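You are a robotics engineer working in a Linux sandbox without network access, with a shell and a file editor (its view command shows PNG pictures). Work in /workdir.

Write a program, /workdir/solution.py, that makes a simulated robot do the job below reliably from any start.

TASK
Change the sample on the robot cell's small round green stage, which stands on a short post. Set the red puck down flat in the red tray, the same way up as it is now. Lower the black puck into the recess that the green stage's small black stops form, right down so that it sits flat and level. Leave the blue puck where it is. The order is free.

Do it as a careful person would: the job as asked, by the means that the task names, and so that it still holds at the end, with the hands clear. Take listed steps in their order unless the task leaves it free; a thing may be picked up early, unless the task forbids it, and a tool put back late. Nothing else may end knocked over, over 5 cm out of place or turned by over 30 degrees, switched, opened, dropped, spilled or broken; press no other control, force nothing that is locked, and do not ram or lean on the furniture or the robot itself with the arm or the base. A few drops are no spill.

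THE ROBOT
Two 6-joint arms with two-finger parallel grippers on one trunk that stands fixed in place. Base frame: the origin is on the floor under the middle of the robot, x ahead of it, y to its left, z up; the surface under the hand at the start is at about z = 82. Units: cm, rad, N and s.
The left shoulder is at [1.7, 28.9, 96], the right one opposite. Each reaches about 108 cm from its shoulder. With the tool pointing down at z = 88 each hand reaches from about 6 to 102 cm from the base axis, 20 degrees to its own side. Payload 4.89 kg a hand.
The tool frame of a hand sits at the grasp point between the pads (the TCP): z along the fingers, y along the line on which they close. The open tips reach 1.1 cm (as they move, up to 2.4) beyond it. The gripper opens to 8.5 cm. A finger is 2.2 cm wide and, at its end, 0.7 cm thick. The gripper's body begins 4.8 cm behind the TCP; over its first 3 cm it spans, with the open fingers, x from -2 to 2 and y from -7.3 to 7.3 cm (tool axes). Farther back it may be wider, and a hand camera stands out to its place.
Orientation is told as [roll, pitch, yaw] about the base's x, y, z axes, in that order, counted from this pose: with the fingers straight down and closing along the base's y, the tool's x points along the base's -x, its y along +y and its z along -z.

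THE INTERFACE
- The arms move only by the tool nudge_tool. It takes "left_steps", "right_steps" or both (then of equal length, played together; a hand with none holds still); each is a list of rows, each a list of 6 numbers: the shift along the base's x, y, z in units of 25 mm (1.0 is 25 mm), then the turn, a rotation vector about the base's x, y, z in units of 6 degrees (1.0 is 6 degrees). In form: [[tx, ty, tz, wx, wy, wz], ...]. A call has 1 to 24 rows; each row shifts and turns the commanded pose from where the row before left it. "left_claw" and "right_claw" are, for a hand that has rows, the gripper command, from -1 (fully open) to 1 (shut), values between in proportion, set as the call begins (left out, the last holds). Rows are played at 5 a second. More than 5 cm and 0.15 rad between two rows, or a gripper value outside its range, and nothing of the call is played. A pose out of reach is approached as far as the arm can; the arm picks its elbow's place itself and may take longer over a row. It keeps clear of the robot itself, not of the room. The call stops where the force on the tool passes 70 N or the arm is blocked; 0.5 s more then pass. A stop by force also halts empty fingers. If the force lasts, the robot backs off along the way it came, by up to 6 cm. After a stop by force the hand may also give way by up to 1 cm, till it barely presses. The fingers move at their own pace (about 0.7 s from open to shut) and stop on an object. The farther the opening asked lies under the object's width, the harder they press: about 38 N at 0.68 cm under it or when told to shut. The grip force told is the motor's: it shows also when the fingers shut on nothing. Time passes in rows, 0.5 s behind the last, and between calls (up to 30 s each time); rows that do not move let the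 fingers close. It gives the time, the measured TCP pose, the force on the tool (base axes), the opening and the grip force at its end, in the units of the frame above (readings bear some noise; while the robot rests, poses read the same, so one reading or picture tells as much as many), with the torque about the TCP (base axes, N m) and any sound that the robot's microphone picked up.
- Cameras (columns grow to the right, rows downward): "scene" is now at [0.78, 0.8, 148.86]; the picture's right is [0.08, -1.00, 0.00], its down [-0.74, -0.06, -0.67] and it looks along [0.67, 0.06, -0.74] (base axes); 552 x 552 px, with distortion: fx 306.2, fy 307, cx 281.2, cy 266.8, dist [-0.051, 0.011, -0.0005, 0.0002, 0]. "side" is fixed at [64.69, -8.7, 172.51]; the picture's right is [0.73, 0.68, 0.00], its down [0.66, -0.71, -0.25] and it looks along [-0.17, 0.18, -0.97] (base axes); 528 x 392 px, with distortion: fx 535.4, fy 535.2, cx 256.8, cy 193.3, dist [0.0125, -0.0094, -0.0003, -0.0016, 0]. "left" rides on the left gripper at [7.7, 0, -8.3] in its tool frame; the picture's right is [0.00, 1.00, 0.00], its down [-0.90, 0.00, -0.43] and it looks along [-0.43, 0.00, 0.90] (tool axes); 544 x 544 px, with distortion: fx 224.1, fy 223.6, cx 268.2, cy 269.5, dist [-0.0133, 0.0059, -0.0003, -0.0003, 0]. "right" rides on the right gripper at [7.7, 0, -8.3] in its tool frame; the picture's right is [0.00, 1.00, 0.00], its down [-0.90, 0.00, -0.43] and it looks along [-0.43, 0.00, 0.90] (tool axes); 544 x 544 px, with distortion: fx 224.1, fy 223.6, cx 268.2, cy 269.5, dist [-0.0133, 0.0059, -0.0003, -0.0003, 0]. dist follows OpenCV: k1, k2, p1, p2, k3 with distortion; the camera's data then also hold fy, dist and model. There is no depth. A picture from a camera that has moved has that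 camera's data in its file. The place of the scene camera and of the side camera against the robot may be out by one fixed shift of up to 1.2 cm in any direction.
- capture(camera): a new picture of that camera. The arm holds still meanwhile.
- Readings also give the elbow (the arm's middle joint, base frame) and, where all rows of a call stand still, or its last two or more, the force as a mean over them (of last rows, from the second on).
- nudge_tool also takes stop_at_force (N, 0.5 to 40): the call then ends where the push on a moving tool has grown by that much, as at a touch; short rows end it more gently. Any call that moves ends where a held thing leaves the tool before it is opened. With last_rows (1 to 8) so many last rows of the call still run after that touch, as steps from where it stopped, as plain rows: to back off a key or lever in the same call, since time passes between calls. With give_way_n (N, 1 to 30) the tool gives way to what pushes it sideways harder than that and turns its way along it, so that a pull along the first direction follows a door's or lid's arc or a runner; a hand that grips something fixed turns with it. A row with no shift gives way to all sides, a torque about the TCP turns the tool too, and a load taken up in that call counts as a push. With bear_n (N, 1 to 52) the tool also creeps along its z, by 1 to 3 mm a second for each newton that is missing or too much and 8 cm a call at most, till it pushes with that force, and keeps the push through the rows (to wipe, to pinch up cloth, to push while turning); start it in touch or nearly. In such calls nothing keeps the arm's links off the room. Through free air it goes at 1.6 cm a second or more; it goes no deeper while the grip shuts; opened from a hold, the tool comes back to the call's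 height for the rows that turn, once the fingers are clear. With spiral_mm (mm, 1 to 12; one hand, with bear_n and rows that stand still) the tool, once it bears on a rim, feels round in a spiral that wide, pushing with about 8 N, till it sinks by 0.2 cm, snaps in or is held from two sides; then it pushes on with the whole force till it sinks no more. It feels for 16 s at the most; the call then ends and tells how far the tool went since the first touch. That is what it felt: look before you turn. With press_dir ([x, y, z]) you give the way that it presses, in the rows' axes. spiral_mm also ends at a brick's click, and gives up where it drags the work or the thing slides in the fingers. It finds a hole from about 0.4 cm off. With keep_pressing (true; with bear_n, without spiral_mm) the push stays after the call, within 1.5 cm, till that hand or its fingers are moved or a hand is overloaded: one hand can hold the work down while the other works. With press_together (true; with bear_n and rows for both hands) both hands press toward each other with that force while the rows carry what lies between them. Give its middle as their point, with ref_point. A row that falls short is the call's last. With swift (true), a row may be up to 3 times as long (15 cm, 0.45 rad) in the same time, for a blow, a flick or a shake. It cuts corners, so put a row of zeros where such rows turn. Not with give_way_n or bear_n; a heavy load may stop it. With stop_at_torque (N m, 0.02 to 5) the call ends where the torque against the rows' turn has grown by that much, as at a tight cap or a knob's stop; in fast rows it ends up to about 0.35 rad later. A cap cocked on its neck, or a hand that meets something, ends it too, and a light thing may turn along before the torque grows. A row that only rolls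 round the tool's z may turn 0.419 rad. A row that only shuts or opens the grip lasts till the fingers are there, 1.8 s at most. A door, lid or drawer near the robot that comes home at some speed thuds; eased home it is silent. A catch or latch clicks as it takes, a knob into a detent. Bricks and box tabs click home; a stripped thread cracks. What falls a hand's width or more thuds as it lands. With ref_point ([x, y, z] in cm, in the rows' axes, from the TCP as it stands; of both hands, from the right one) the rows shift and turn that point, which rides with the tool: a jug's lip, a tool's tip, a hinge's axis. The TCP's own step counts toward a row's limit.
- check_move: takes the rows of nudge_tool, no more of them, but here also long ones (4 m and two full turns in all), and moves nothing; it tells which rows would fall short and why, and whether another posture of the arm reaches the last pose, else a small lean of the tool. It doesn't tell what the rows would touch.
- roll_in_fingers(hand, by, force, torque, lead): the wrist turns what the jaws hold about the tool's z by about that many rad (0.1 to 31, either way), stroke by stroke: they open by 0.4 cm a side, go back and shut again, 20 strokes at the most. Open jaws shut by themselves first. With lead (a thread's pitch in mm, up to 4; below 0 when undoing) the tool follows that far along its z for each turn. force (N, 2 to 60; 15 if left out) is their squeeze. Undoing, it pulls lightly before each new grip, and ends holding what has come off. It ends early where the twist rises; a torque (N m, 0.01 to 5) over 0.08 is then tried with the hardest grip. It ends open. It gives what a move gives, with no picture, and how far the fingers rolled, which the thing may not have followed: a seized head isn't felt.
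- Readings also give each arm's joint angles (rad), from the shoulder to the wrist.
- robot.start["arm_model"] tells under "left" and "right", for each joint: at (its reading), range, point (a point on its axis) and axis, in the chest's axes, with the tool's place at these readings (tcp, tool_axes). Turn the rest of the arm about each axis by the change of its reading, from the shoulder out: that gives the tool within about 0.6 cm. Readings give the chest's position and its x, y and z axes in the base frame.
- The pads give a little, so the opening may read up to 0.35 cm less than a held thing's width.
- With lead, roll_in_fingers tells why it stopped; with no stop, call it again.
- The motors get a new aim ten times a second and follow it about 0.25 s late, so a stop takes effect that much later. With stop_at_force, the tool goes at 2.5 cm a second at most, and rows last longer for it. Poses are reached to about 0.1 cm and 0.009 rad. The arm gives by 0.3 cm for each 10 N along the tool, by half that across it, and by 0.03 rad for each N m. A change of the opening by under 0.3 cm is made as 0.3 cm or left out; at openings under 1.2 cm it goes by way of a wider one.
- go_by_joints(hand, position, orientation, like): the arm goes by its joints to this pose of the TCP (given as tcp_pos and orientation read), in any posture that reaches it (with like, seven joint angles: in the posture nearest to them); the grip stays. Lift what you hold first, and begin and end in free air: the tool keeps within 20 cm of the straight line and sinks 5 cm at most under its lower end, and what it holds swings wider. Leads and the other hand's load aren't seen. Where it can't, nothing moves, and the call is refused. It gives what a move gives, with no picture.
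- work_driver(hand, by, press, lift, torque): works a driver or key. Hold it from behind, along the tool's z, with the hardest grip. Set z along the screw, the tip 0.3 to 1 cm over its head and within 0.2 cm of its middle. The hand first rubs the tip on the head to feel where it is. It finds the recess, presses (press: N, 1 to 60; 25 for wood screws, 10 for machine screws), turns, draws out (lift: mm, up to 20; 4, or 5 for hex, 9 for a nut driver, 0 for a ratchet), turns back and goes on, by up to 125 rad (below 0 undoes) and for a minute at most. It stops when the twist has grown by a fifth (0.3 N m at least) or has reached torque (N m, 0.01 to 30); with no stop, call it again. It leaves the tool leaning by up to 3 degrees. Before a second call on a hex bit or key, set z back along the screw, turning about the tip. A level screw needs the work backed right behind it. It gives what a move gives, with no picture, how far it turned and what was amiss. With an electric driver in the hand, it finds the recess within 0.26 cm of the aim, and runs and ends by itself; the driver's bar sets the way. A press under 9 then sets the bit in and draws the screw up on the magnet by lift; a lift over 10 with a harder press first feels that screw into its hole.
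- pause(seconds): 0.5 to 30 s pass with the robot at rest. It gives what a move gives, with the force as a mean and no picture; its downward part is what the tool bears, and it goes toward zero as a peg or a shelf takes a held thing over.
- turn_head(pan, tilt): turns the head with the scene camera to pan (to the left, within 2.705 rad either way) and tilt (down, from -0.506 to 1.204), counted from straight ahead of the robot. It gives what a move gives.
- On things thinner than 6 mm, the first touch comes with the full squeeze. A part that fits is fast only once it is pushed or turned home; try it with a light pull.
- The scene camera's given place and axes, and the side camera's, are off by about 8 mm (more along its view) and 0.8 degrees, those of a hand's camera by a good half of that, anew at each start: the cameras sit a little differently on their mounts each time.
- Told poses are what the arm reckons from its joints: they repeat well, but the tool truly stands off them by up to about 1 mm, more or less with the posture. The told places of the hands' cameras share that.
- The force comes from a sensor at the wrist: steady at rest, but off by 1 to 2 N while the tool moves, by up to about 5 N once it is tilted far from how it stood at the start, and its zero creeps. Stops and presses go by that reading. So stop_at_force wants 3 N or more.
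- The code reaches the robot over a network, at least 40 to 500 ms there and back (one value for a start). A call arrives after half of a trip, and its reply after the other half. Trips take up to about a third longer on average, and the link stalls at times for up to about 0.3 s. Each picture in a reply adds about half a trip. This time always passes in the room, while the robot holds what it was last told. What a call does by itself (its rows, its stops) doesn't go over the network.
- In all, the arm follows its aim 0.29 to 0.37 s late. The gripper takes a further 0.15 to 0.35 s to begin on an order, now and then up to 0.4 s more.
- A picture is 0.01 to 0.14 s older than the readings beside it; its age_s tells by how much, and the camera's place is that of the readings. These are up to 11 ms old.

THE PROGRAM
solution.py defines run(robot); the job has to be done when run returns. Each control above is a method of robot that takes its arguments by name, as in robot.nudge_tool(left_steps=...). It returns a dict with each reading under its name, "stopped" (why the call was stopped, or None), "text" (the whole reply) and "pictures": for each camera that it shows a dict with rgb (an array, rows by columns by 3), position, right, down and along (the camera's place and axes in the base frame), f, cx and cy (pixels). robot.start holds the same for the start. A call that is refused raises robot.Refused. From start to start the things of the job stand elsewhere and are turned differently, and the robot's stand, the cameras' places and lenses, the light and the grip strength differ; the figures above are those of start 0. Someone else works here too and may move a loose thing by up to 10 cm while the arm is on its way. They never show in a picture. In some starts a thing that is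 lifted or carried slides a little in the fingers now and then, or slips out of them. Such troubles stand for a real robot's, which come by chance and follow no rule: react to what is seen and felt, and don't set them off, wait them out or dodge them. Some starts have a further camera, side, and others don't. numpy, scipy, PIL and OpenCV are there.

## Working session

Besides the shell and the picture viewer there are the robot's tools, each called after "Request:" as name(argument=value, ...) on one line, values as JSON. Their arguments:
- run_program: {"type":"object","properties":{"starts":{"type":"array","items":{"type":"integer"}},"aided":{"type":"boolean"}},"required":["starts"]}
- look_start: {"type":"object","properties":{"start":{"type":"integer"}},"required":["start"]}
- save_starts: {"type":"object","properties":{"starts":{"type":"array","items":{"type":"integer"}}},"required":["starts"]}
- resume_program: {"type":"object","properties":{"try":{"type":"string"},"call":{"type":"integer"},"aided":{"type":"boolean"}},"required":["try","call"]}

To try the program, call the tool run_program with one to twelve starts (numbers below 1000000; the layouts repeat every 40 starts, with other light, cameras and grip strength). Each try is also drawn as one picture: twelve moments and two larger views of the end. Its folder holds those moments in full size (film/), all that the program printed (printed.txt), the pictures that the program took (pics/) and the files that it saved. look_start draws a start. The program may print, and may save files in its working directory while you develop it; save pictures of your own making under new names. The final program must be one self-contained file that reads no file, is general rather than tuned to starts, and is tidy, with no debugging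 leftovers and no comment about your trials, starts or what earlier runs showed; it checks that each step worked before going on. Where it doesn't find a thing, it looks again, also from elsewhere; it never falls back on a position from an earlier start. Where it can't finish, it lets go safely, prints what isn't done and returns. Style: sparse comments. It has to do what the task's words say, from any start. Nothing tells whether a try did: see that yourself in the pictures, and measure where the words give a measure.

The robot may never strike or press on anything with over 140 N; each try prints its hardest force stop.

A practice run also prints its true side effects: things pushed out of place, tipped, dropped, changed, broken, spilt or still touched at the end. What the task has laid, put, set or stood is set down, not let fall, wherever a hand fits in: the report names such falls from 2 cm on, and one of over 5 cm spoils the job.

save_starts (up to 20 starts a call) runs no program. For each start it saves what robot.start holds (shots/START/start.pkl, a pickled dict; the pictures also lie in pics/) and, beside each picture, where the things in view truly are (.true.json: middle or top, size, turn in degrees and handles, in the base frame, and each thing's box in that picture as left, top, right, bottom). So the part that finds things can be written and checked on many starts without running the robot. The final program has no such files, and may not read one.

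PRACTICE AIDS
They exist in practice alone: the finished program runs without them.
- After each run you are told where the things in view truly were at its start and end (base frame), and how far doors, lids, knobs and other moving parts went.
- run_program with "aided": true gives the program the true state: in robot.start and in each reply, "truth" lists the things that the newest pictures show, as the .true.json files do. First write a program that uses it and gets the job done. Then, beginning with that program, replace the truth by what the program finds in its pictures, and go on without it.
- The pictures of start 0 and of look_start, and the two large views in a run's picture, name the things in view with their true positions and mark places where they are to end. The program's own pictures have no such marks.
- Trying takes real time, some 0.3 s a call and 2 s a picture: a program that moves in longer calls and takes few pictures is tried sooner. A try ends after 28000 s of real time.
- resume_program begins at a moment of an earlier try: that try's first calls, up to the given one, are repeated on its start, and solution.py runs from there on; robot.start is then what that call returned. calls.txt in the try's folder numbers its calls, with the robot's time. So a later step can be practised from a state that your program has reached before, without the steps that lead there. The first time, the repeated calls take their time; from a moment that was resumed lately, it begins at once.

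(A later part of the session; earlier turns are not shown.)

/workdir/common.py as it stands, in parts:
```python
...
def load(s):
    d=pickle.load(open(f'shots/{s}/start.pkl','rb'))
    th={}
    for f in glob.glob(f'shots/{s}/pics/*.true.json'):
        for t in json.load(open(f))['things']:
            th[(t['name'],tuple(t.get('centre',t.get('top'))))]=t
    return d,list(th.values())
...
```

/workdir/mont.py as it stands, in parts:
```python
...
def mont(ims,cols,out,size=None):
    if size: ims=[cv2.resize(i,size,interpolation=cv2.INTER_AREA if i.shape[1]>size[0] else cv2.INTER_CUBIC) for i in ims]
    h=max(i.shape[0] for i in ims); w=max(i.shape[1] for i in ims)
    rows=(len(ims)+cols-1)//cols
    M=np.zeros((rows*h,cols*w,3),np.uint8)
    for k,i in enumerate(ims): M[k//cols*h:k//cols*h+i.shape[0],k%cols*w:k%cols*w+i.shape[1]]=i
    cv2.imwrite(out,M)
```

```bash
cd /workdir && cat src/b_vision.py; cat lib.py common.py mont.py tcoarse.py
```

```text
class View:
    """One picture with its camera; width is the opening of the fingers that show in it."""

    def __init__(self, picture, width=None):
        self.told_eye = np.array(picture["position"], float)
        self.told_axes = np.stack([picture[k] for k in ("right", "down", "along")], 1)
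        self.focal = np.array([picture["f"], picture.get("fy", picture["f"])])
        self.middle = np.array([picture["cx"], picture["cy"]])
        self.dist = picture.get("dist", np.zeros(5))
        self.width = width
        self.mount(np.zeros(6))
        rgb = np.asarray(picture["rgb"], np.float32) + 1
        upper = rgb[:len(rgb) * 3 // 5:3, ::3].reshape(-1, 3)
        paleness = upper.min(1) / upper.max(1)
        self.rgb = rgb / np.median(upper[paleness >= np.median(paleness)], 0)
        self.images = {}

    def mount(self, error):
        """Correct the told place by a shift and a turn in the camera's own axes."""
        self.eye = self.told_eye + self.told_axes @ error[:3]
        self.axes = self.told_axes @ Rotation.from_rotvec(error[3:]).as_matrix()
        return self

    def image(self, colour):
        """A picture that is bright where things have this colour."""
        if colour not in self.images:
            rgb = cv2.GaussianBlur(self.rgb, (0, 0), 0.8)
            if colour == "black":
                self.images[colour] = -0.5 * np.log(rgb.max(2) + 0.08)
            else:
                k = ("red", "green", "blue").index(colour)
                excess = rgb[..., k] - np.delete(rgb, k, 2).max(2)
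                self.images[colour] = np.sqrt(np.maximum(excess, 0) / np.maximum(rgb[..., k], 0.5) ** 0.5 + 0.05)
        return self.images[colour]

    def scale(self, point):
        return self.focal[0] / max((point - self.eye) @ self.axes[:, 2], 1.0)

    def project(self, points):
        local = (points - self.eye) @ self.axes
        flat = np.clip(local[..., :2] / np.maximum(local[..., 2:], 0.01), -2, 2)
        x, y = flat[..., 0], flat[..., 1]
        k1, k2, p1, p2, k3 = self.dist
        r2 = x * x + y * y
        radial = 1 + r2 * (k1 + r2 * (k2 + r2 * k3))
        bent = np.stack([x * radial + 2 * p1 * x * y + p2 * (r2 + 2 * x * x),
                         y * radial + 2 * p2 * x * y + p1 * (r2 + 2 * y * y)], -1)
        return bent * self.focal + self.middle

    def shows(self, points, solids=()):
        pixels = self.project(points)
        shown = ((pixels > 4) & (pixels < np.array(self.rgb.shape[1::-1]) - 5)).all(-1)
        if self.width is not None:
            shown &= past_fingers((pixels - self.middle) / self.focal, self.width)
        return shown & in_sight(self.eye, points, solids) if len(solids) else shown

    def colour_at(self, points):
        return np.median(sample(self.rgb, self.project(points)), 0)


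def past_fingers(slopes, width):
    across, down = abs(slopes[..., 0]), slopes[..., 1]
    inner = width / 2 / 12.6
    return (down < 0.64) & ((down < 0.1 + 0.5 * np.maximum(across - inner - 0.15, 0)) | (across < inner + 0.12 * down - 0.02))


def sample(image, pixels):
    flat = pixels.reshape(-1, 2).astype(np.float32)
    padded = np.resize(flat, (len(flat) // 512 + 1, 512, 2))
    values = cv2.remap(image, padded, None, cv2.INTER_LINEAR, borderMode=cv2.BORDER_REPLICATE)
    return values.reshape(-1, *image.shape[2:])[:len(flat)].reshape(pixels.shape[:-1] + image.shape[2:])


def disc(radius, size=None):
    size = int(np.ceil(size or radius))
    return (np.hypot(*np.mgrid[-size:size + 1, -size:size + 1]) <= radius).astype(np.float32)


class TopView:
    """A picture redrawn on a level plane."""

    def __init__(self, view, cell, area, step, height, solids=()):
        self.step = step
        self.points = cell.points(area, step, height).reshape(len(np.arange(area[0], area[1], step)), -1, 3)
        self.view, self.pixels = view, view.project(self.points)
        self.valid = view.shows(self.points).astype(np.float32)
        if len(solids):
            free = in_sight(view.eye, self.points[::3, ::3], solids).repeat(3, 0).repeat(3, 1)
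            self.valid *= free[:self.valid.shape[0], :self.valid.shape[1]]

    def image(self, colour):
        return sample(self.view.image(colour), self.pixels)

    def mean(self, image, kernel):
        """Mean of the shown pixels under the kernel, and the share of it that is shown."""
        share, total = (cv2.filter2D(i, -1, kernel / kernel.sum(), borderType=cv2.BORDER_CONSTANT)
                        for i in (self.valid, image * self.valid))
        return total / np.maximum(share, 0.02), share

    def contrast(self, image, inner, near, far):
        inside, shown = self.mean(image, disc(inner / self.step))
        outside, around = self.mean(image, disc(far / self.step) - disc(near / self.step, far / self.step))
        return np.where((shown > 0.55) & (around > 0.25), inside - outside, 0)

    def peaks(self, score, floor, count):
        tops = (score > floor) & (score >= cv2.dilate(score, disc(2.0 / self.step).astype(np.uint8)))
        order = np.argsort(-score[tops])[:count]
        return list(zip(score[tops][order], self.points[tops][order]))


def stage_guesses(view, cell, area):
    """Round green patches at the height of the stage, best first."""
    top = TopView(view, cell, area, 0.4, STAGE_RISE)
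    green = top.contrast(np.minimum(top.image("green"), 0.65), STAGE_R, STAGE_R + 0.8, STAGE_R + 2.6)
    loaded = np.minimum(np.maximum(top.image("green"), top.image("red")), 0.65)
    filled = top.contrast(loaded, STAGE_R, STAGE_R + 0.8, STAGE_R + 2.6)
    return top.peaks(np.where(green > 0.04, green + filled, 0).astype(np.float32), 0.22, 2)


def slot_direction(views, cell):
    """The direction of the table's slots that points away from the robot."""
    angles = np.radians(np.arange(-90, 90, 0.25)) + np.arctan2(cell.foot[1], cell.foot[0])
    power = np.zeros(len(angles))
    for view in views:
        top = TopView(view, cell, (-24, 24, -24, 24), 0.5, 0.0)
        dark, offsets = top.image("black"), (top.points - cell.foot)[top.valid > 0]
        ripple = np.clip(dark - top.mean(dark, disc(SLOT_PITCH / 0.5))[0], -0.3, 0.3)[top.valid > 0]
        ripple *= np.maximum(1 - (offsets ** 2).sum(1) / 24 ** 2, 0)
        phase = (offsets @ heading(angles + np.pi / 2).T * 2 * np.pi / SLOT_PITCH).astype(np.float32)
        power += np.hypot(ripple @ np.cos(phase), ripple @ np.sin(phase))
    return angles[power.argmax()]


def cylinder_outline(radius, height):
    """Gives the silhouette, as points and tangents in the body's axes, for an eye in those axes."""
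    radial = ring(UP, 64)
    tangent = np.cross(UP, radial)

    def outline(eye):
        wall = radial @ eye > radius
        parts = []
        for end in (-1, 1):
            keep = wall != (end * eye[2] > height / 2)
            parts.append(np.c_[radial[keep] * radius + UP * end * height / 2, tangent[keep]])
        count = int(10 * height / radius * np.linalg.norm(unit(eye)[:2]))
        for k in np.flatnonzero(wall != np.roll(wall, 1)):
            heights = np.linspace(-height / 2, height / 2, count + 2)[1:-1, None]
            parts.append(np.c_[radial[k] * radius + UP * heights, np.tile(UP, (count, 1))])
        return np.hsplit(np.concatenate(parts), 2)
    return outline


def box_outline(half):
    def outline(eye):
        parts = []
        for k in range(3):
            i, j = (k + 1) % 3, (k + 2) % 3
            for a, b in grid([-1, 1], [-1, 1]):
                if (a * eye[i] > half[i]) != (b * eye[j] > half[j]) and half[k] > 2:
                    edge = np.zeros((int(4 * half[k]), 6))
                    edge[:, k] = np.linspace(0.5 - half[k], half[k] - 0.5, len(edge))
                    edge[:, i], edge[:, j], edge[:, 3 + k] = a * half[i], b * half[j], 1
                    parts.append(edge)
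        return np.hsplit(np.concatenate(parts), 2)
    return outline


def find_edges(image, pixels, normals, reach):
    """Where the image falls most steeply along each outward normal, and by how much."""
    offsets = np.arange(-reach - 0.5, reach + 1, 0.5)
    line_points = pixels[:, None] + normals[:, None] * offsets[:, None]
    fall = sample(image, line_points - 1.25 * normals[:, None]) - sample(image, line_points + 1.25 * normals[:, None])
    before, at, after = fall[:, :-2], fall[:, 1:-1], fall[:, 2:]
    merit = np.where((at >= before) & (at > after), at, 0) * np.exp(-0.7 * (offsets[1:-1] / reach) ** 2)
    rows, best = np.arange(len(pixels)), merit.argmax(1)
    before, at, after = before[rows, best], at[rows, best], after[rows, best]
    shift = offsets[1:-1][best] + np.clip(0.25 * (after - before) / np.maximum(2 * at - before - after, 1e-6), -0.5, 0.5)
    return pixels + normals * shift[:, None], np.where(merit[rows, best] > 0, at, 0)


def fit_outline(views, colour, outline, place, start, spread, reaches, solids=()):
    """Pull a body's silhouette onto the edges in the views.

    place(values, view) gives the body's middle and axes; start and spread are the values' prior;
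    reaches are the search lengths, in cm. Gives the values, the share of the shown silhouette that
    lies on an edge, and the share that is shown.
    """
    values, spread = np.r_[start, 0.0], np.r_[spread, 0.3]
    prior = values.copy()

    def misses(trial, marks):
        out = []
        for view, points, normals, edges in marks:
            middle, axes = place(trial[:-1], view)
            out.append(((view.project(middle + points @ axes.T) - edges) * normals).sum(1) + trial[-1])
        return np.concatenate(out)

    for reach in reaches:
        marks, shown, total = [], 0, 0
        for view in views:
            middle, axes = place(values[:-1], view)
            points, tangents = outline((view.eye - middle) @ axes)
            total += len(points)
            keep = view.shows(middle + points @ axes.T, solids)
            if keep.sum() < 8:
                continue
            points, tangents, shown = points[keep], tangents[keep], shown + keep.sum()
            pixels = view.project(middle + points @ axes.T)
            normals = unit(view.project(middle + (points + 0.05 * tangents) @ axes.T) - pixels)[:, ::-1] * [1, -1]
            normals *= np.sign(((pixels - view.project(middle)) * normals).sum(1))[:, None]
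            span = max(2.0, round(reach * view.scale(middle)))
            edges, falls = find_edges(view.image(colour), pixels, normals, span)
            keep = falls > 0.04
            marks.append((view, points[keep], normals[keep], edges[keep]))
        if sum(len(mark[1]) for mark in marks) < 12:
            return values[:-1], 0.0, 0.0
        for tolerance in np.maximum(0.7, span * np.array([0.5, 0.3, 0.2, 0.15])):
            miss = misses(values, marks)
            slopes = np.stack([misses(values + 0.01 * step, marks) - miss for step in np.diag(spread)], 1) / 0.01
            weights = 0.5 / (1 + (miss / tolerance) ** 2) ** 2
            system = slopes.T @ (slopes * weights[:, None]) + np.eye(len(values))
            values = values - spread * np.linalg.solve(system, slopes.T @ (weights * miss) + (values - prior) / spread)
    return values[:-1], (abs(misses(values, marks)) < 1.2).sum() / shown, shown / total


def fit_stage(views, seat, solids, calibrate):
    """The seat of the stage; with calibrate, also the error in the camera's mount."""
    def place(values, view):
        if calibrate:
            view.mount(values[3:])
        return values[:3] - UP * STAGE_THICK / 2, np.eye(3)

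    spread = [2, 2, calibrate, 0.3, 0.3, 0.3, 0.006, 0.006, 0.006] if calibrate else [0.5, 0.5, 0.01]
    start = np.r_[seat, np.zeros(len(spread) - 3)]
    values, support, shown = fit_outline(views, "green", cylinder_outline(STAGE_R, STAGE_THICK), place, start, spread,
                                         (1.2, 0.8, 0.4, 0.2) if calibrate else (0.5, 0.2), solids)
    return values[:3], values[3:], support if shown > 0.25 else 0.0


def has_colour(rgb, colour):
    tint = np.ptp(rgb) / (rgb.max() + 0.15)
    if colour == "black":
        return tint < 0.22 and rgb.max() < 1.3
    return tint > 0.25 and ("red", "green", "blue")[rgb.argmax()] == colour


def fit_puck(views, colour, guess, solids, loose=False):
    """Refine a guess at a resting puck; loose also frees its height and tilt."""
    first, second = rim_basis(guess.axis)
    frame = np.stack([first, second, guess.axis], 1)

    def place(values, _):
        return values[:3], Rotation.from_rotvec(values[3:]).as_matrix() @ frame

    spread = [1.5, 1.5, 0.4, 0.12, 0.12, 1e-4] if loose else [1.5, 1.5, 0.01, 1e-4, 1e-4, 0.3 if guess.lying else 1e-4]
    values, support, shown = fit_outline(views, colour, cylinder_outline(PUCK_R - 0.03, PUCK_H - 0.06), place,
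                                         np.r_[guess.centre, 0, 0, 0], spread, (1.0, 0.6, 0.3, 0.15), solids)
    puck = Puck(values[:3], place(values, None)[1][:, 2])
    body = puck.centre + np.concatenate([ring(unit(views[0].eye - puck.centre), 12) * r for r in (0.5, 1.0)])
    return puck, support * min(1.0, shown / 0.6) * has_colour(views[0].colour_at(body), colour)


def fit_tray(views, guess, solids):
    def place(values, _):
        return np.r_[values[:2], guess.foot[2] + TRAY_H / 2], turn_z(values[2])

    values, support, shown = fit_outline(views, "red", box_outline(np.r_[TRAY_HALF, TRAY_H / 2] - 0.05), place,
                                         np.r_[guess.foot[:2], guess.yaw], [2, 2, 0.3], (1.5, 1.0, 0.5, 0.25), solids)
    return Tray(np.r_[values[:2], guess.foot[2]], values[2]), support * min(1.0, shown / 0.5)


def find_tray(view, cell, solids):
    top = TopView(view, cell, TABLE_AREA, 0.4, TRAY_H / 2, solids)
    red = np.clip((top.image("red") - 0.33) / 0.1, 0, 1) * top.valid
    offsets = grid(*[np.arange(-24, 25) * 0.4] * 2, [0])
    guesses = []
    for yaw in np.radians(np.arange(0, 180, 10)):
        beyond = (abs(offsets @ turn_z(yaw))[:, :2] - TRAY_HALF).max(1).reshape(49, 49)
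        kernel = np.where(beyond < 0, 1.0, np.where(beyond < 2, -1.0, 0.0)).astype(np.float32)
        score = cv2.filter2D(red, -1, np.maximum(kernel, 0)) * 2 - cv2.filter2D(top.valid, -1, np.maximum(kernel, 0))
        score += cv2.filter2D(red, -1, np.minimum(kernel, 0))
        guesses += [(s, point, yaw) for s, point in top.peaks(score / (beyond < 0).sum(), 0.2, 1)]
    guesses.sort(key=lambda guess: -guess[0])
    fits = [fit_tray([view], Tray(point - UP * TRAY_H / 2, cell.yaw + yaw), solids) for _, point, yaw in guesses[:2]]
    return max(fits, key=lambda fit: fit[1], default=(None, 0.0))


def find_puck(view, colour, cell, solids, floors):
    """The best fit of a puck that stands or lies on one of the floors, each an area and a height."""
    best = None, 0.0
    for area, height in floors:
        top = TopView(view, cell, area, 0.25, height + PUCK_H / 2, solids)
        image = cv2.morphologyEx(top.image(colour), cv2.MORPH_OPEN, disc(0.9 / 0.25).astype(np.uint8))
        for _, point in top.peaks(top.contrast(image, 1.4, 2.8, 3.6).astype(np.float32), 0.03, 8):
            fits = [fit_puck([view], colour, Puck(point), solids)]
            if fits[0][1] < 0.8 and has_colour(view.colour_at(point + ring(UP, 12) * 0.7), colour):
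                for axis in heading(np.radians(np.arange(0, 180, 30))):
                    puck, support = fit_puck([view], colour, Puck(point + UP * (PUCK_R - PUCK_H / 2), axis), solids)
                    fits.append((puck, support - 0.08))
            best = max(fits + [best], key=lambda fit: fit[1])
            if best[1] > 0.85:
                break
    return best


def fit_held(view, tool_at, axes, expected):
    """The puck in the fingers, in the tool frame: it can only slide and turn between the pads."""
    shade = cv2.GaussianBlur(np.log(view.rgb + 0.1), (0, 0), 0.9)
    slopes = [cv2.Sobel(shade, cv2.CV_32F, *d, scale=1 / 8) for d in ((1, 0), (0, 1))]
    up = 1 if expected.axis @ (CAMERA_AT - expected.centre) > 0 else -1
    base = np.arctan2(up * expected.axis[0], -up * expected.axis[2])
    arcs = [(PUCK_H / 2 - 0.04, np.radians(np.arange(-72, 73, 6))), (PUCK_H / 2 - 0.04, np.radians(np.arange(114, 247, 6))),
            (0.04 - PUCK_H / 2, np.radians(np.arange(-54, 55, 6)))]
    heights = np.concatenate([np.full(len(a), h) for h, a in arcs])
    angles = np.concatenate([a for _, a in arcs])

    def merit(trials):
        turn = base + trials[:, 2:]
        axis = np.stack([np.sin(turn), 0 * turn, -np.cos(turn)], -1)
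        near = np.stack([np.cos(turn), 0 * turn, np.sin(turn)], -1)
        middle = expected.centre * [1, 0, 1] + trials[:, None, [0, 0, 1]] * [1, 0, 1] + axis * heights[:, None]
        pixels, ahead = (view.project(tool_at + (middle + (PUCK_R - 0.03) * (
            near * np.cos(a)[:, None] + np.outer(np.sin(a), [0, 1, 0]))) @ axes.T) for a in (angles, angles + 0.02))
        along = unit(ahead - pixels)
        gx, gy = sample(slopes[0], pixels), sample(slopes[1], pixels)
        across = np.linalg.norm(gx * along[..., 1:] - gy * along[..., :1], axis=-1)
        strength = np.maximum(across - np.linalg.norm(gx * along[..., :1] + gy * along[..., 1:], axis=-1), 0)
        return (strength / (strength + 0.08)).mean(1)

    def climb(trial):
        for step in (0.06, 0.06, 0.03, 0.03, 0.015):
            trials = trial + grid(*[np.arange(-2, 3)] * 3) * [step, step, step / 3]
            scores = merit(trials)
            trial = trials[scores.argmax()]
        return trial, scores.max()

    trials = grid(np.arange(-1.4, 1.41, 0.1), np.arange(-1.0, 1.61, 0.1), np.arange(-0.42, 0.43, 0.06))
    fits = [climb(trial) for trial in [np.zeros(3), *trials[np.argsort(-merit(trials))[:4]]]]
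    trial, score = max(fits, key=lambda fit: fit[1] - 0.02 * min(1.0, np.linalg.norm(fit[0] * [2, 2, 6])))
    turn = base + trial[2]
    return Puck(expected.centre * [1, 0, 1] + [trial[0], 0, trial[1]], up * np.array([np.sin(turn), 0, -np.cos(turn)])), score
from common import load
import pickle,time,sys,glob,json,os
from mont import mont
for f in ('a_geom','b_vision'): exec(compile(open(f'src/{f}.py').read(),f'src/{f}.py','exec'))
import pickle,json,glob,sys,os,numpy as np,cv2
def load(s):
    d=pickle.load(open(f'shots/{s}/start.pkl','rb'))
    th={}
    for f in glob.glob(f'shots/{s}/pics/*.true.json'):
        for t in json.load(open(f))['things']:
            th[(t['name'],tuple(t.get('centre',t.get('top'))))]=t
    return d,list(th.values())
def rot(a): 
    c,s=np.cos(a),np.sin(a); return np.array([[c,-s],[s,c]])
def proj(p,P):
    P=np.asarray(P,float)-p['position']
    z=P@p['along']; x=P@p['right']/z; y=P@p['down']/z
    k1,k2,p1,p2,k3=p['dist']; r2=x*x+y*y; g=1+k1*r2+k2*r2*r2+k3*r2**3
    xd=x*g+2*p1*x*y+p2*(r2+2*x*x); yd=y*g+p1*(r2+2*y*y)+2*p2*x*y
    return np.stack([p['f']*xd+p['cx'],p['fy']*yd+p['cy']],-1)
import sys,cv2,numpy as np
def mont(ims,cols,out,size=None):
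    if size: ims=[cv2.resize(i,size,interpolation=cv2.INTER_AREA if i.shape[1]>size[0] else cv2.INTER_CUBIC) for i in ims]
    h=max(i.shape[0] for i in ims); w=max(i.shape[1] for i in ims)
    rows=(len(ims)+cols-1)//cols
    M=np.zeros((rows*h,cols*w,3),np.uint8)
    for k,i in enumerate(ims): M[k//cols*h:k//cols*h+i.shape[0],k%cols*w:k%cols*w+i.shape[1]]=i
    cv2.imwrite(out,M)
from lib import *
for s in range(40):
    d,th=load(s)
    n=[t for t in th if 'nest' in t['name']][0]; out=f'{s:2d}'
    t=time.time()
    for c,p in d['pictures'].items():
        v=View(p,8.5 if c in HANDS else None)
        g=stage_guesses(v,Cell([0,0,82],0),(35,112,-60,60))
        out+=f' | {c[:2]} '+' '.join(f'{sc:.2f}@{np.linalg.norm(pt-n["top"]):.1f}' for sc,pt in g)
        if g: out+=f' y{np.degrees(slot_direction([v],Cell(g[0][1]-UP*8,0)))-n["yaw"]:.1f}'
    print(out,round(time.time()-t,1))
```

```bash
cd /workdir && cat solution.py; cat tplan.py; ls runs/*/pics | head -80; cat runs/005_start22/printed.txt | cut -c1-250 | head -60
```

```text
import numpy as np, pickle, time
from scipy.spatial.transform import Rotation as Rot
R0=np.diag([-1.,1,-1])
def run(robot):
    st={'r':robot.start}; log=[]
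    th=robot.start['truth']
    n=[t for t in th if 'nest' in t['name']][0]; o=np.array(n['top'][:2]+[0]); a=n['yaw']
    C=Rot.from_euler('z',a,degrees=True).as_matrix()
    cell=lambda x,y,z:o+C@[x,y,z]
    def pose(h):
        r=st['r']; return np.array(r[h+'_tcp_pos']), Rot.from_euler('xyz',r[h+'_orientation']).as_matrix()@R0
    def show(tag,h='left'):
        r=st['r']; print(tag,r[h+'_tcp_pos'],r[h+'_orientation'],r['stopped'],r['clock'],'w',r[h+'_grip_width'],r[h+'_grasp_force'],r[h+'_force'],r[h+'_ft_torque'],[k for k in r if 'sound' in k.lower() or 'heard' in k.lower()])
    def move(h,p,R,claw=None,step=2.5,**kw):
        p0,Ra=pose(h); w=Rot.from_matrix(R@Ra.T).as_rotvec(); d=np.array(p)-p0
        n=int(max(2,np.ceil(np.linalg.norm(d)/step),np.ceil(np.linalg.norm(w)/0.1)))
        kw[h+'_steps']=[list(d/n/2.5)+list(w/n/np.radians(6))]*n
        if claw is not None: kw[h+'_claw']=claw
        st['r']=r=robot.nudge_tool(**kw); show(f'move {np.round(p,2)}',h)
        return r
    def rows(rs,**kw):
        st['r']=robot.nudge_tool(left_steps=rs,**kw); show(f'rows {rs[0]} {kw}')
    def pause(): st['r']=robot.pause(seconds=0.5); show('pause')
    def ori(yaw,lean=0):
        return C@Rot.from_euler('z',yaw,degrees=True).as_matrix()@Rot.from_euler('y',-lean,degrees=True).as_matrix()@R0
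    def snap(h,tag):
        r=robot.capture(camera=h); log.append((tag,h,r['pictures'][h],{k:v for k,v in st['r'].items() if k!='pictures'},r['truth'])); print('  ',[(t['centre'],t['tilt']) for t in r['truth'] if 'workp' in t['name']]); return r
    cl=lambda w:1-2*w/8.5
    Z=[0]*6
    move('right',[35,-45,122],R0)
    L='left'
    move(L,cell(-3,10,100),ori(-30),cl(4)); pause(); pause()
    for i in range(3): rows([Z])
    for i in range(4): rows([[0.02,0,0,0,0,0]])
    pause()
    move(L,cell(-3,10.3,86),ori(-30)); pause()
    r=move(L,cell(-3,10.3,83.5),ori(-30),step=.15,stop_at_force=4); print(r['text']); pause(); pause()
    rows([Z]); rows([[0,0,.4,0,0,0]])
    move(L,cell(-3,10,99),ori(-30),cl(6.5))
    move(L,cell(0,0,99),ori(0)); snap(L,'above')
    move(L,cell(0,0,93.2),ori(0)); snap(L,'open')
    rows([Z],left_claw=1); pause(); snap(L,'grip')
    move(L,cell(0,0,96),ori(0)); pause(); snap(L,'lift')
    move(L,cell(0,-8,96),ori(0)); snap(L,'carry')
    move(L,cell(-6,-14.9,96),ori(-80)); snap(L,'overtray')
    move(L,cell(-6,-14.9,87),ori(-80)); snap(L,'lowtray')
    r=move(L,cell(-6,-14.9,85),ori(-80),step=.15,stop_at_force=4); pause()
    rows([Z],left_claw=cl(5.4)); snap(L,'released')
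    move(L,cell(-6,-14.9,97),ori(-80)); snap(L,'left')
    move(L,cell(0,0,98),ori(0),cl(4.4)); snap(L,'empty')
    move(L,cell(0,0,94),ori(0))
    r=move(L,cell(0,0,91.5),ori(0),step=.15,stop_at_force=4); pause()
    move(L,cell(0,0,98),ori(0),cl(6.5))
    move(L,cell(11.3,-6.8,92),ori(-40,20));snap(L,'black')
    move(L,cell(11.3,-6.8,85.2)+C@Rot.from_euler('z',-40,degrees=True).apply([-.53,0,0]),ori(-40,20));snap(L,'blackopen')
    rows([Z],left_claw=1); pause(); snap(L,'grip')
    move(L,cell(11.3,-6.8,96),ori(-40,20)); snap(L,'lift')
    move(L,cell(-.53,0,95),ori(0,20)); snap(L,'over')
    r=move(L,cell(-.53,0,92.5),ori(0,20),step=.15,stop_at_force=4); pause(); snap(L,'down')
    rows([Z],left_claw=cl(6)); snap(L,'released')
    move(L,cell(0,0,98),ori(0,0),-1); snap(L,'end')
    pickle.dump(log,open('log.pkl','wb'))
from common import load
import sys,time
exec(open('src/a_geom.py').read())
import json
for s in range(40):
    d,th=load(s)
    n=[t for t in th if 'nest' in t['name']][0]; cell=Cell(n['top'][:2]+[82],np.radians(n['yaw']))
    tr=[t for t in th if 'tray' in t['name']][0]; tray=Tray(tr.get('top',tr.get('centre'))[:2]+[82],np.radians(tr['yaw']))
    bl=cell.foot+turn_z(cell.yaw)@[9.7,-16.4,1.25]; blue=Puck(bl)
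    black=[Puck(t['centre'][:2]+[83.25]) for t in th if 'workp' in t['name'] and t['centre'][2]<88 and np.linalg.norm(t['centre']-bl)>1][0]
    red=Puck(cell.seat+UP*1.25); inT=Puck(tray.foot+UP*1.65)
    base=cell.fittings()+tray.walls()+[blue.solid()]
    out=f'{s:2d} '
    G=grid(np.radians(np.arange(-180,180,10)),np.radians(np.arange(-30,45,5)))
    for h in HANDS:
        arm=Arm(h,d)
        q=np.r_[d[h+'_tcp_pos'],0,0][None]
        c,r=arm.link_balls(q)
        if s<2: print(c[0,19],d[h+'_elbow'])
        def ev(p,w,stage_tips):
            P=arm.unwind(grip_pose(p,G[:,0],G[:,1])); so=base+cell.stage()+[slab(82)]
            ts=base+(cell.stage() if stage_tips else [])
            return np.min([arm.clearance(raised(P,z),w,so,tip_solids=ts) for z in (0,2.5,5)],0).reshape(36,-1)
        a,b,c=ev(red,6,False),ev(inT,5.2,True),ev(black,5.6,True)
        for nm,x in (('red',b),('blk',c)):
            m=np.minimum(np.minimum(a.max(0),x.max(0)),1.5)-0.01*abs(np.arange(-30,45,5)); k=m.argmax()
            out+=f'| {h[0]} {nm} lean {k*5-30:3d} {a[:,k].max():4.1f} {x[:,k].max():4.1f} '
        out+=f' start {arm.clearance(q,8.5,base)[0]:4.1f}'
    print(out)
runs/003_start0/pics:
000_left.json
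000_left.png
000_right.json
000_right.png
000_scene.json
000_scene.png
000_side.json
000_side.png
002_right.json
002_right.png
004_right.json
004_right.png
007_right.json
007_right.png
009_right.json
009_right.png
010_scene.json
010_scene.png
012_right.json
012_right.png
015_right.json
015_right.png
017_right.json
017_right.png
018_scene.json
018_scene.png
019_side.json
019_side.png
020_left.json
020_left.png
022_right.json
022_right.png

runs/004_start22/pics:
000_left.json
000_left.png
000_right.json
000_right.png
000_scene.json
000_scene.png
000_side.json
000_side.png
004_left.json
004_left.png
006_left.json
006_left.png
008_left.json
008_left.png
011_left.json
011_left.png
013_left.json
013_left.png
015_left.json
015_left.png
018_left.json
018_left.png
020_left.json
020_left.png
022_left.json
022_left.png
025_left.json
025_left.png
027_left.json
027_left.png
030_left.json
030_left.png
032_left.json
032_left.png
035_left.json
035_left.png
037_left.json
037_left.png
041_right.json
041_right.png
043_right.json
043_right.png
046_right.json
046_right.png
048_right.json
move [ 35 -45 122] [34.96, -44.97, 122.0] [0.002, -0.002, 0.0] None 3.6 w 8.53 0.0 [0.2, 0.2, 0.0] [-0.03, 0.04, 0.01] []
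move [ 66.38  24.72 100.  ] [66.38, 24.74, 99.99] [-0.003, 0.0, -0.613] None 6.2 w 3.99 0.0 [-0.1, -0.2, -0.4] [0.04, -0.01, 0.0] []
pause [66.36, 24.76, 100.0] [-0.003, -0.002, -0.611] None 7.3 w 3.99 0.0 [-0.3, 0.1, -0.3] [-0.01, -0.04, 0.0] []
pause [66.36, 24.76, 99.99] [-0.003, -0.002, -0.611] None 8.4 w 3.99 0.1 [-0.1, 0.2, -0.2] [-0.01, -0.03, 0.0] []
rows [0, 0, 0, 0, 0, 0] {} [66.36, 24.76, 99.99] [-0.003, -0.002, -0.611] None 9.4 w 3.99 0.0 [-0.1, -0.1, -0.3] [0.03, -0.02, 0.0] []
rows [0, 0, 0, 0, 0, 0] {} [66.36, 24.76, 99.99] [-0.003, -0.002, -0.611] None 10.4 w 3.99 0.1 [-0.2, 0.2, -0.3] [-0.02, -0.03, 0.01] []
rows [0, 0, 0, 0, 0, 0] {} [66.36, 24.76, 99.99] [-0.003, -0.002, -0.611] None 11.4 w 3.99 0.1 [0.0, 0.0, -0.3] [0.01, -0.01, 0.0] []
rows [0.02, 0, 0, 0, 0, 0] {} [66.45, 24.78, 100.01] [-0.003, -0.002, -0.611] None 12.4 w 3.99 0.1 [-0.2, 0.2, 0.1] [-0.03, -0.03, 0.01] []
rows [0.02, 0, 0, 0, 0, 0] {} [66.46, 24.78, 100.01] [-0.003, -0.002, -0.611] None 13.4 w 3.99 0.0 [-0.3, 0.5, 0.0] [-0.06, -0.05, 0.01] []
rows [0.02, 0, 0, 0, 0, 0] {} [66.55, 24.72, 100.01] [-0.003, -0.002, -0.611] None 14.4 w 3.99 0.0 [-0.4, -0.5, 0.2] [0.08, -0.06, 0.01] []
rows [0.02, 0, 0, 0, 0, 0] {} [66.53, 24.74, 100.03] [-0.003, -0.002, -0.611] None 15.4 w 3.99 0.1 [-0.5, -0.3, 0.1] [0.05, -0.08, 0.01] []
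pause [66.53, 24.74, 100.03] [-0.003, -0.002, -0.611] None 16.6 w 3.99 0.1 [-0.4, -0.5, 0.3] [0.07, -0.06, 0.01] []
move [66.41 25.02 86.  ] [66.49, 25.04, 85.96] [0.007, 0.002, -0.611] None 18.6 w 3.99 0.1 [-0.5, -0.3, 0.4] [0.05, -0.08, 0.02] []
pause [66.49, 25.05, 85.95] [0.007, 0.002, -0.611] None 19.7 w 3.99 0.0 [-0.3, -0.4, 0.5] [0.07, -0.03, 0.01] []
move [66.41 25.02 83.5 ] [66.52, 25.04, 84.21] [-0.002, 0.002, -0.611] stopped in row 15 (left hand): the force on the tool changed by as much as was asked; the commanded pose now lies on the row's line, as far along as the tool got 23.3 w 3.99 0.0 [
clock: 23.3
left_tcp_pos: [66.52, 25.04, 84.21]
left_orientation: [-0.002, 0.002, -0.611]
left_force: [-0.9, -0.3, 0.6]
left_ft_torque: [0.02, -0.12, 0.01]
left_grip_width: 3.99
left_grasp_force: 0.0
left_joint angles: [0.058, 0.515, 0.0, 1.735, 2.246, 1.571, -0.553]
left_elbow: [26.79, 40.1, 133.0]
right_tcp_pos: [34.98, -44.96, 122.01]
right_orientation: [-0.002, 0.0, 0.0]
right_force: [0.1, 0.6, -0.4]
right_ft_torque: [-0.1, 0.02, 0.01]
right_grip_width: 8.53
right_grasp_force: 0.1
right_joint angles: [-0.579, -0.518, 0.0, 1.744, 1.227, 1.571, -0.579]
right_elbow: [-11.21, -29.91, 132.91]
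left joints allow a turn about the tool's z of: [2.443, -3.491]
chest position: [-0.01, -0.0, 96.0]
chest axes: [[1.0, 0.0, 0.0], [0.0, 1.0, 0.0], [0.0, 0.0, 1.0]]
head pan, tilt: [0.239, 0.801]
stopped in row 15 (left hand): the force on the tool changed by as much as was asked; the commanded pose now lies on the row's line, as far along as the tool got
pause [66.53, 25.05, 84.21] [-0.002, 0.002, -0.611] None 24.4 w 3.99 0.0 [-0.8, -0.3, 0.3] [0.04, -0.13, 0.01] []
pause [66.53, 25.05, 84.21] [-0.002, 0.002, -0.611] None 25.5 w 3.99 0.1 [-0.6, -0.4, 0.2] [0.06, -0.11, 0.01] []
rows [0, 0, 0, 0, 0, 0] {} [66.53, 25.05, 84.21] [-0.002, 0.002, -0.611] None 26.5 w 3.99 0.0 [-0.5, -0.3, 0.3] [0.05, -0.09, 0.01] []
rows [0, 0, 0.4, 0, 0, 0] {} [66.44, 25.02, 85.18] [-0.002, 0.002, -0.611] None 27.5 w 3.99 0.2 [-0.4, -0.4, -0.8] [0.06, -0.05, 0.0] []
move [66.38 24.72 99.  ] [66.4, 24.72, 99.02] [0.0, 0.0, -0.611] None 29.5 w 6.51 0.0 [-0.4, -0.3, -0.1] [0.05, -0.06, 0.0] []
move [68.5 14.5 99. ] [68.51, 14.53, 98.98] [0.002, -0.005, -0.089] None 31.5 w 6.51 0.1 [-0.6, 0.2, -0.4] [-0.05, -0.08, 0.0] []
   [([68.5, 14.5, 91.2], 0), ([79.2, 6.7, 83.2], 0), ([76.7, -2.7, 83.2], 0)]
move [68.5 14.5 93.2] [68.52, 14.5, 93.21] [-0.002, 0.002, -0.089] None 33.1 w 6.51 0.0 [-0.3, -0.4, 0.0] [0.06, -0.05, 0.0] []
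   [([68.5, 14.5, 91.2], 0), ([79.2, 6.7, 83.2], 0), ([76.7, -2.7, 83.2], 0)]
rows [0, 0, 0, 0, 0, 0] {'left_claw': 1} [68.52, 14.51, 93.22] [-0.002, 0.002, -0.089] None 35.6 w 3.99 40.7 [-0.2, -0.2, -0.2] [0.04, -0.02, 0.0] []
pause [68.52, 14.51, 93.22] [-0.002, 0.002, -0.089] None 36.7 w 3.99 41.0 [0.0, 0.0, -0.4] [0.0, -0.01, 0.01] []
   [([68.5, 14.5, 91.3], 0), ([79.2, 6.7, 83.2], 0), ([76.7, -2.7, 83.2], 0)]
move [68.5 14.5 96. ] [68.47, 14.54, 95.99] [-0.002, 0.002, -0.089] None 38.1 w 3.99 40.3 [-0.7, -0.3, -1.6] [0.04, -0.1, -0.01] []
pause [68.47, 14.53, 95.98] [-0.002, 0.002, -0.089] None 39.2 w 3.99 40.6 [-0.7, -0.3, -1.4] [0.05, -0.09, 0.0] []
   [([68.5, 14.5, 94.0], 0), ([79.2, 6.7, 83.2], 0), ([76.7, -2.7, 83.2], 0)]
move [67.8   6.53 96.  ] [67.83, 6.5, 96.02] [-0.002, 0.002, -0.08] None 41.0 w 3.99 40.1 [-0.4, 0.1, -0.5] [-0.02, -0.05, 0.0] []
   [([67.8, 6.5, 94.1], 0), ([79.2, 6.7, 83.2], 0), ([76.7, -2.7, 83.2], 0)]
move [61.22  0.18 96.  ] [61.19, 0.24, 96.01] [0.004, -0.004, -1.484] None 45.0 w 3.99 40.8 [0.4, 0.0, -0.4] [0.01, 0.06, -0.01] []
   [([61.2, 0.3, 94.0], 0), ([79.2, 6.7, 83.2], 0), ([76.7, -2.7, 83.2], 0)]
move [61.22  0.18 87.  ] [61.23, 0.16, 86.98] [0.0, -0.002, -1.485] None 46.7 w 3.99 40.0 [-0.3, -0.4, -0.1] [0.06, -0.03, 0.0] []
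   [([61.3, 0.2, 85.0], 0), ([79.2, 6.7, 83.2], 0), ([76.7, -2.7, 83.2], 0)]
move [61.22  0.18 85.  ] [61.24, 0.15, 85.64] [-0.002, 0.0, -1.485] stopped in row 13 (left hand): the force on the tool changed by as much as was asked; the commanded pose now lies on the row's line, as far along as the tool got 50.2 w 3.99 40.7 [-0
pause [61.23, 0.15, 85.64] [0.0, 0.0, -1.485] None 51.3 w 3.99 40.3 [-0.2, -0.2, 0.2] [0.04, -0.04, 0.01] []
```

View /workdir/start0/pics/000_scene.png

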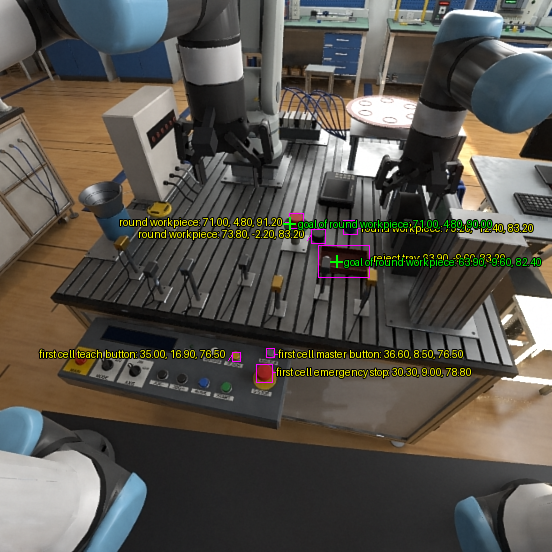

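View /workdir/start0/pics/000_side.png

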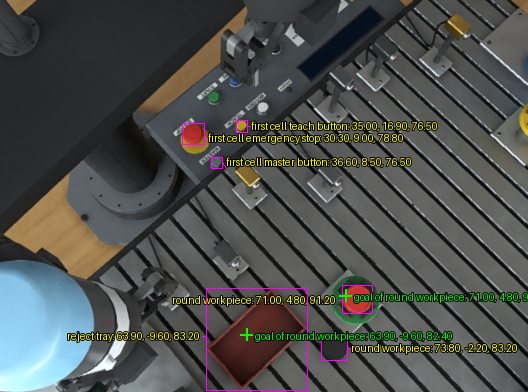

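```bash
cd /workdir && cat > t1.py <<'E'
from lib import *
for r in ('004_start22','005_start22'):
    log=pickle.load(open(f'runs/{r}/log.pkl','rb'))
    ims=[]
    for k,e in enumerate(log):
        im=e[2]['rgb'][...,::-1].copy(); cv2.putText(im,f'{k} {e[0]} {e[1]}',(5,20),0,0.7,(0,255,255),2); ims.append(im)
        print(r,k,e[0],e[1],e[3][e[1]+'_tcp_pos'],e[3][e[1]+'_orientation'],e[3][e[1]+'_grip_width'])
    mont(ims,5,f'v/m_{r}.png',(380,380))
E
python t1.py
```

```text
004_start22 0 v0 left [58.57, 15.36, 107.92] [0.0, -0.001, -0.082] 8.53
004_start22 1 v1 left [68.51, 14.53, 104.03] [-0.002, 0.0, -0.091] 8.53
004_start22 2 v2 left [68.53, 14.52, 96.07] [-0.002, -0.002, -0.091] 8.53
004_start22 3 v3 left [68.51, 14.54, 95.97] [0.003, 0.0, -0.958] 8.53
004_start22 4 v4 left [68.52, 14.53, 96.89] [0.003, 0.0, -1.833] 8.53
004_start22 5 v5 left [68.3, 11.48, 100.08] [-0.005, -0.344, -1.66] 8.53
004_start22 6 v6 left [62.37, 2.96, 97.9] [0.002, -0.523, -1.655] 8.53
004_start22 7 v7 left [57.33, 1.48, 104.03] [0.0, -0.354, -1.661] 8.53
004_start22 8 v8 left [75.23, -0.11, 100.05] [-0.002, -0.52, -1.66] 8.53
004_start22 9 v9 left [77.06, -2.27, 109.99] [0.004, -0.439, -1.653] 8.53
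004_start22 10 v10 left [56.9, -4.53, 116.06] [-0.002, -0.173, -1.656] 8.53
004_start22 11 v11 left [53.65, 5.77, 107.98] [0.0, -0.347, -2.36] 8.53
004_start22 12 v12 left [60.63, 15.21, 103.93] [0.0, -0.262, -0.871] 8.53
004_start22 13 v13 left [64.53, 14.74, 104.07] [0.004, -0.262, 0.438] 8.53
004_start22 14 v14 left [56.54, 15.55, 105.96] [-0.003, -0.438, -0.087] 8.53
004_start22 15 g0 right [55.07, -22.0, 116.02] [0.007, -0.871, 1.569] 8.53
004_start22 16 g1 right [55.07, -22.03, 116.01] [0.007, -0.871, 1.568] 8.53
004_start22 17 g2 right [55.07, -22.03, 116.01] [0.007, -0.871, 1.568] 8.53
004_start22 18 g3 right [55.07, -22.03, 116.01] [0.007, -0.871, 1.568] 8.53
004_start22 19 c-0.5 right [55.07, -22.03, 116.01] [0.007, -0.871, 1.568] 8.53
004_start22 20 c0.06 right [55.07, -22.03, 116.01] [0.007, -0.871, 1.568] 8.53
004_start22 21 c0.5 right [55.07, -22.03, 116.01] [0.007, -0.871, 1.568] 8.53
004_start22 22 c1 right [55.07, -22.03, 116.01] [0.007, -0.871, 1.568] 8.53
005_start22 0 above left [68.51, 14.53, 98.98] [0.002, -0.005, -0.089] 6.51
005_start22 1 open left [68.52, 14.5, 93.21] [-0.002, 0.002, -0.089] 6.51
005_start22 2 grip left [68.52, 14.51, 93.22] [-0.002, 0.002, -0.089] 3.99
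005_start22 3 lift left [68.47, 14.53, 95.98] [-0.002, 0.002, -0.089] 3.99
005_start22 4 carry left [67.83, 6.5, 96.02] [-0.002, 0.002, -0.08] 3.99
005_start22 5 overtray left [61.19, 0.24, 96.01] [0.004, -0.004, -1.484] 3.99
005_start22 6 lowtray left [61.23, 0.16, 86.98] [0.0, -0.002, -1.485] 3.99
005_start22 7 released left [61.24, 0.14, 85.68] [0.0, -0.002, -1.485] 5.44
005_start22 8 left left [61.23, 0.15, 96.9] [0.0, 0.007, -1.486] 5.44
005_start22 9 empty left [68.54, 14.49, 98.06] [-0.004, -0.002, -0.088] 4.43
005_start22 10 black left [79.18, 6.76, 91.99] [-0.001, -0.351, -0.785] 6.55
005_start22 11 blackopen left [78.7, 7.15, 85.55] [0.002, -0.335, -0.784] 6.55
005_start22 12 grip left [78.66, 7.1, 85.5] [0.0, -0.33, -0.784] 3.99
005_start22 13 lift left [79.22, 6.71, 95.67] [0.002, -0.363, -0.785] 3.99
005_start22 14 over left [67.95, 14.63, 95.02] [0.0, -0.356, -0.089] 3.99
005_start22 15 down left [67.99, 14.62, 93.5] [-0.004, -0.347, -0.089] 3.99
005_start22 16 released left [67.99, 14.62, 93.5] [-0.004, -0.347, -0.089] 6.05
005_start22 17 end left [68.44, 14.47, 98.05] [0.004, -0.004, -0.089] 8.53
```

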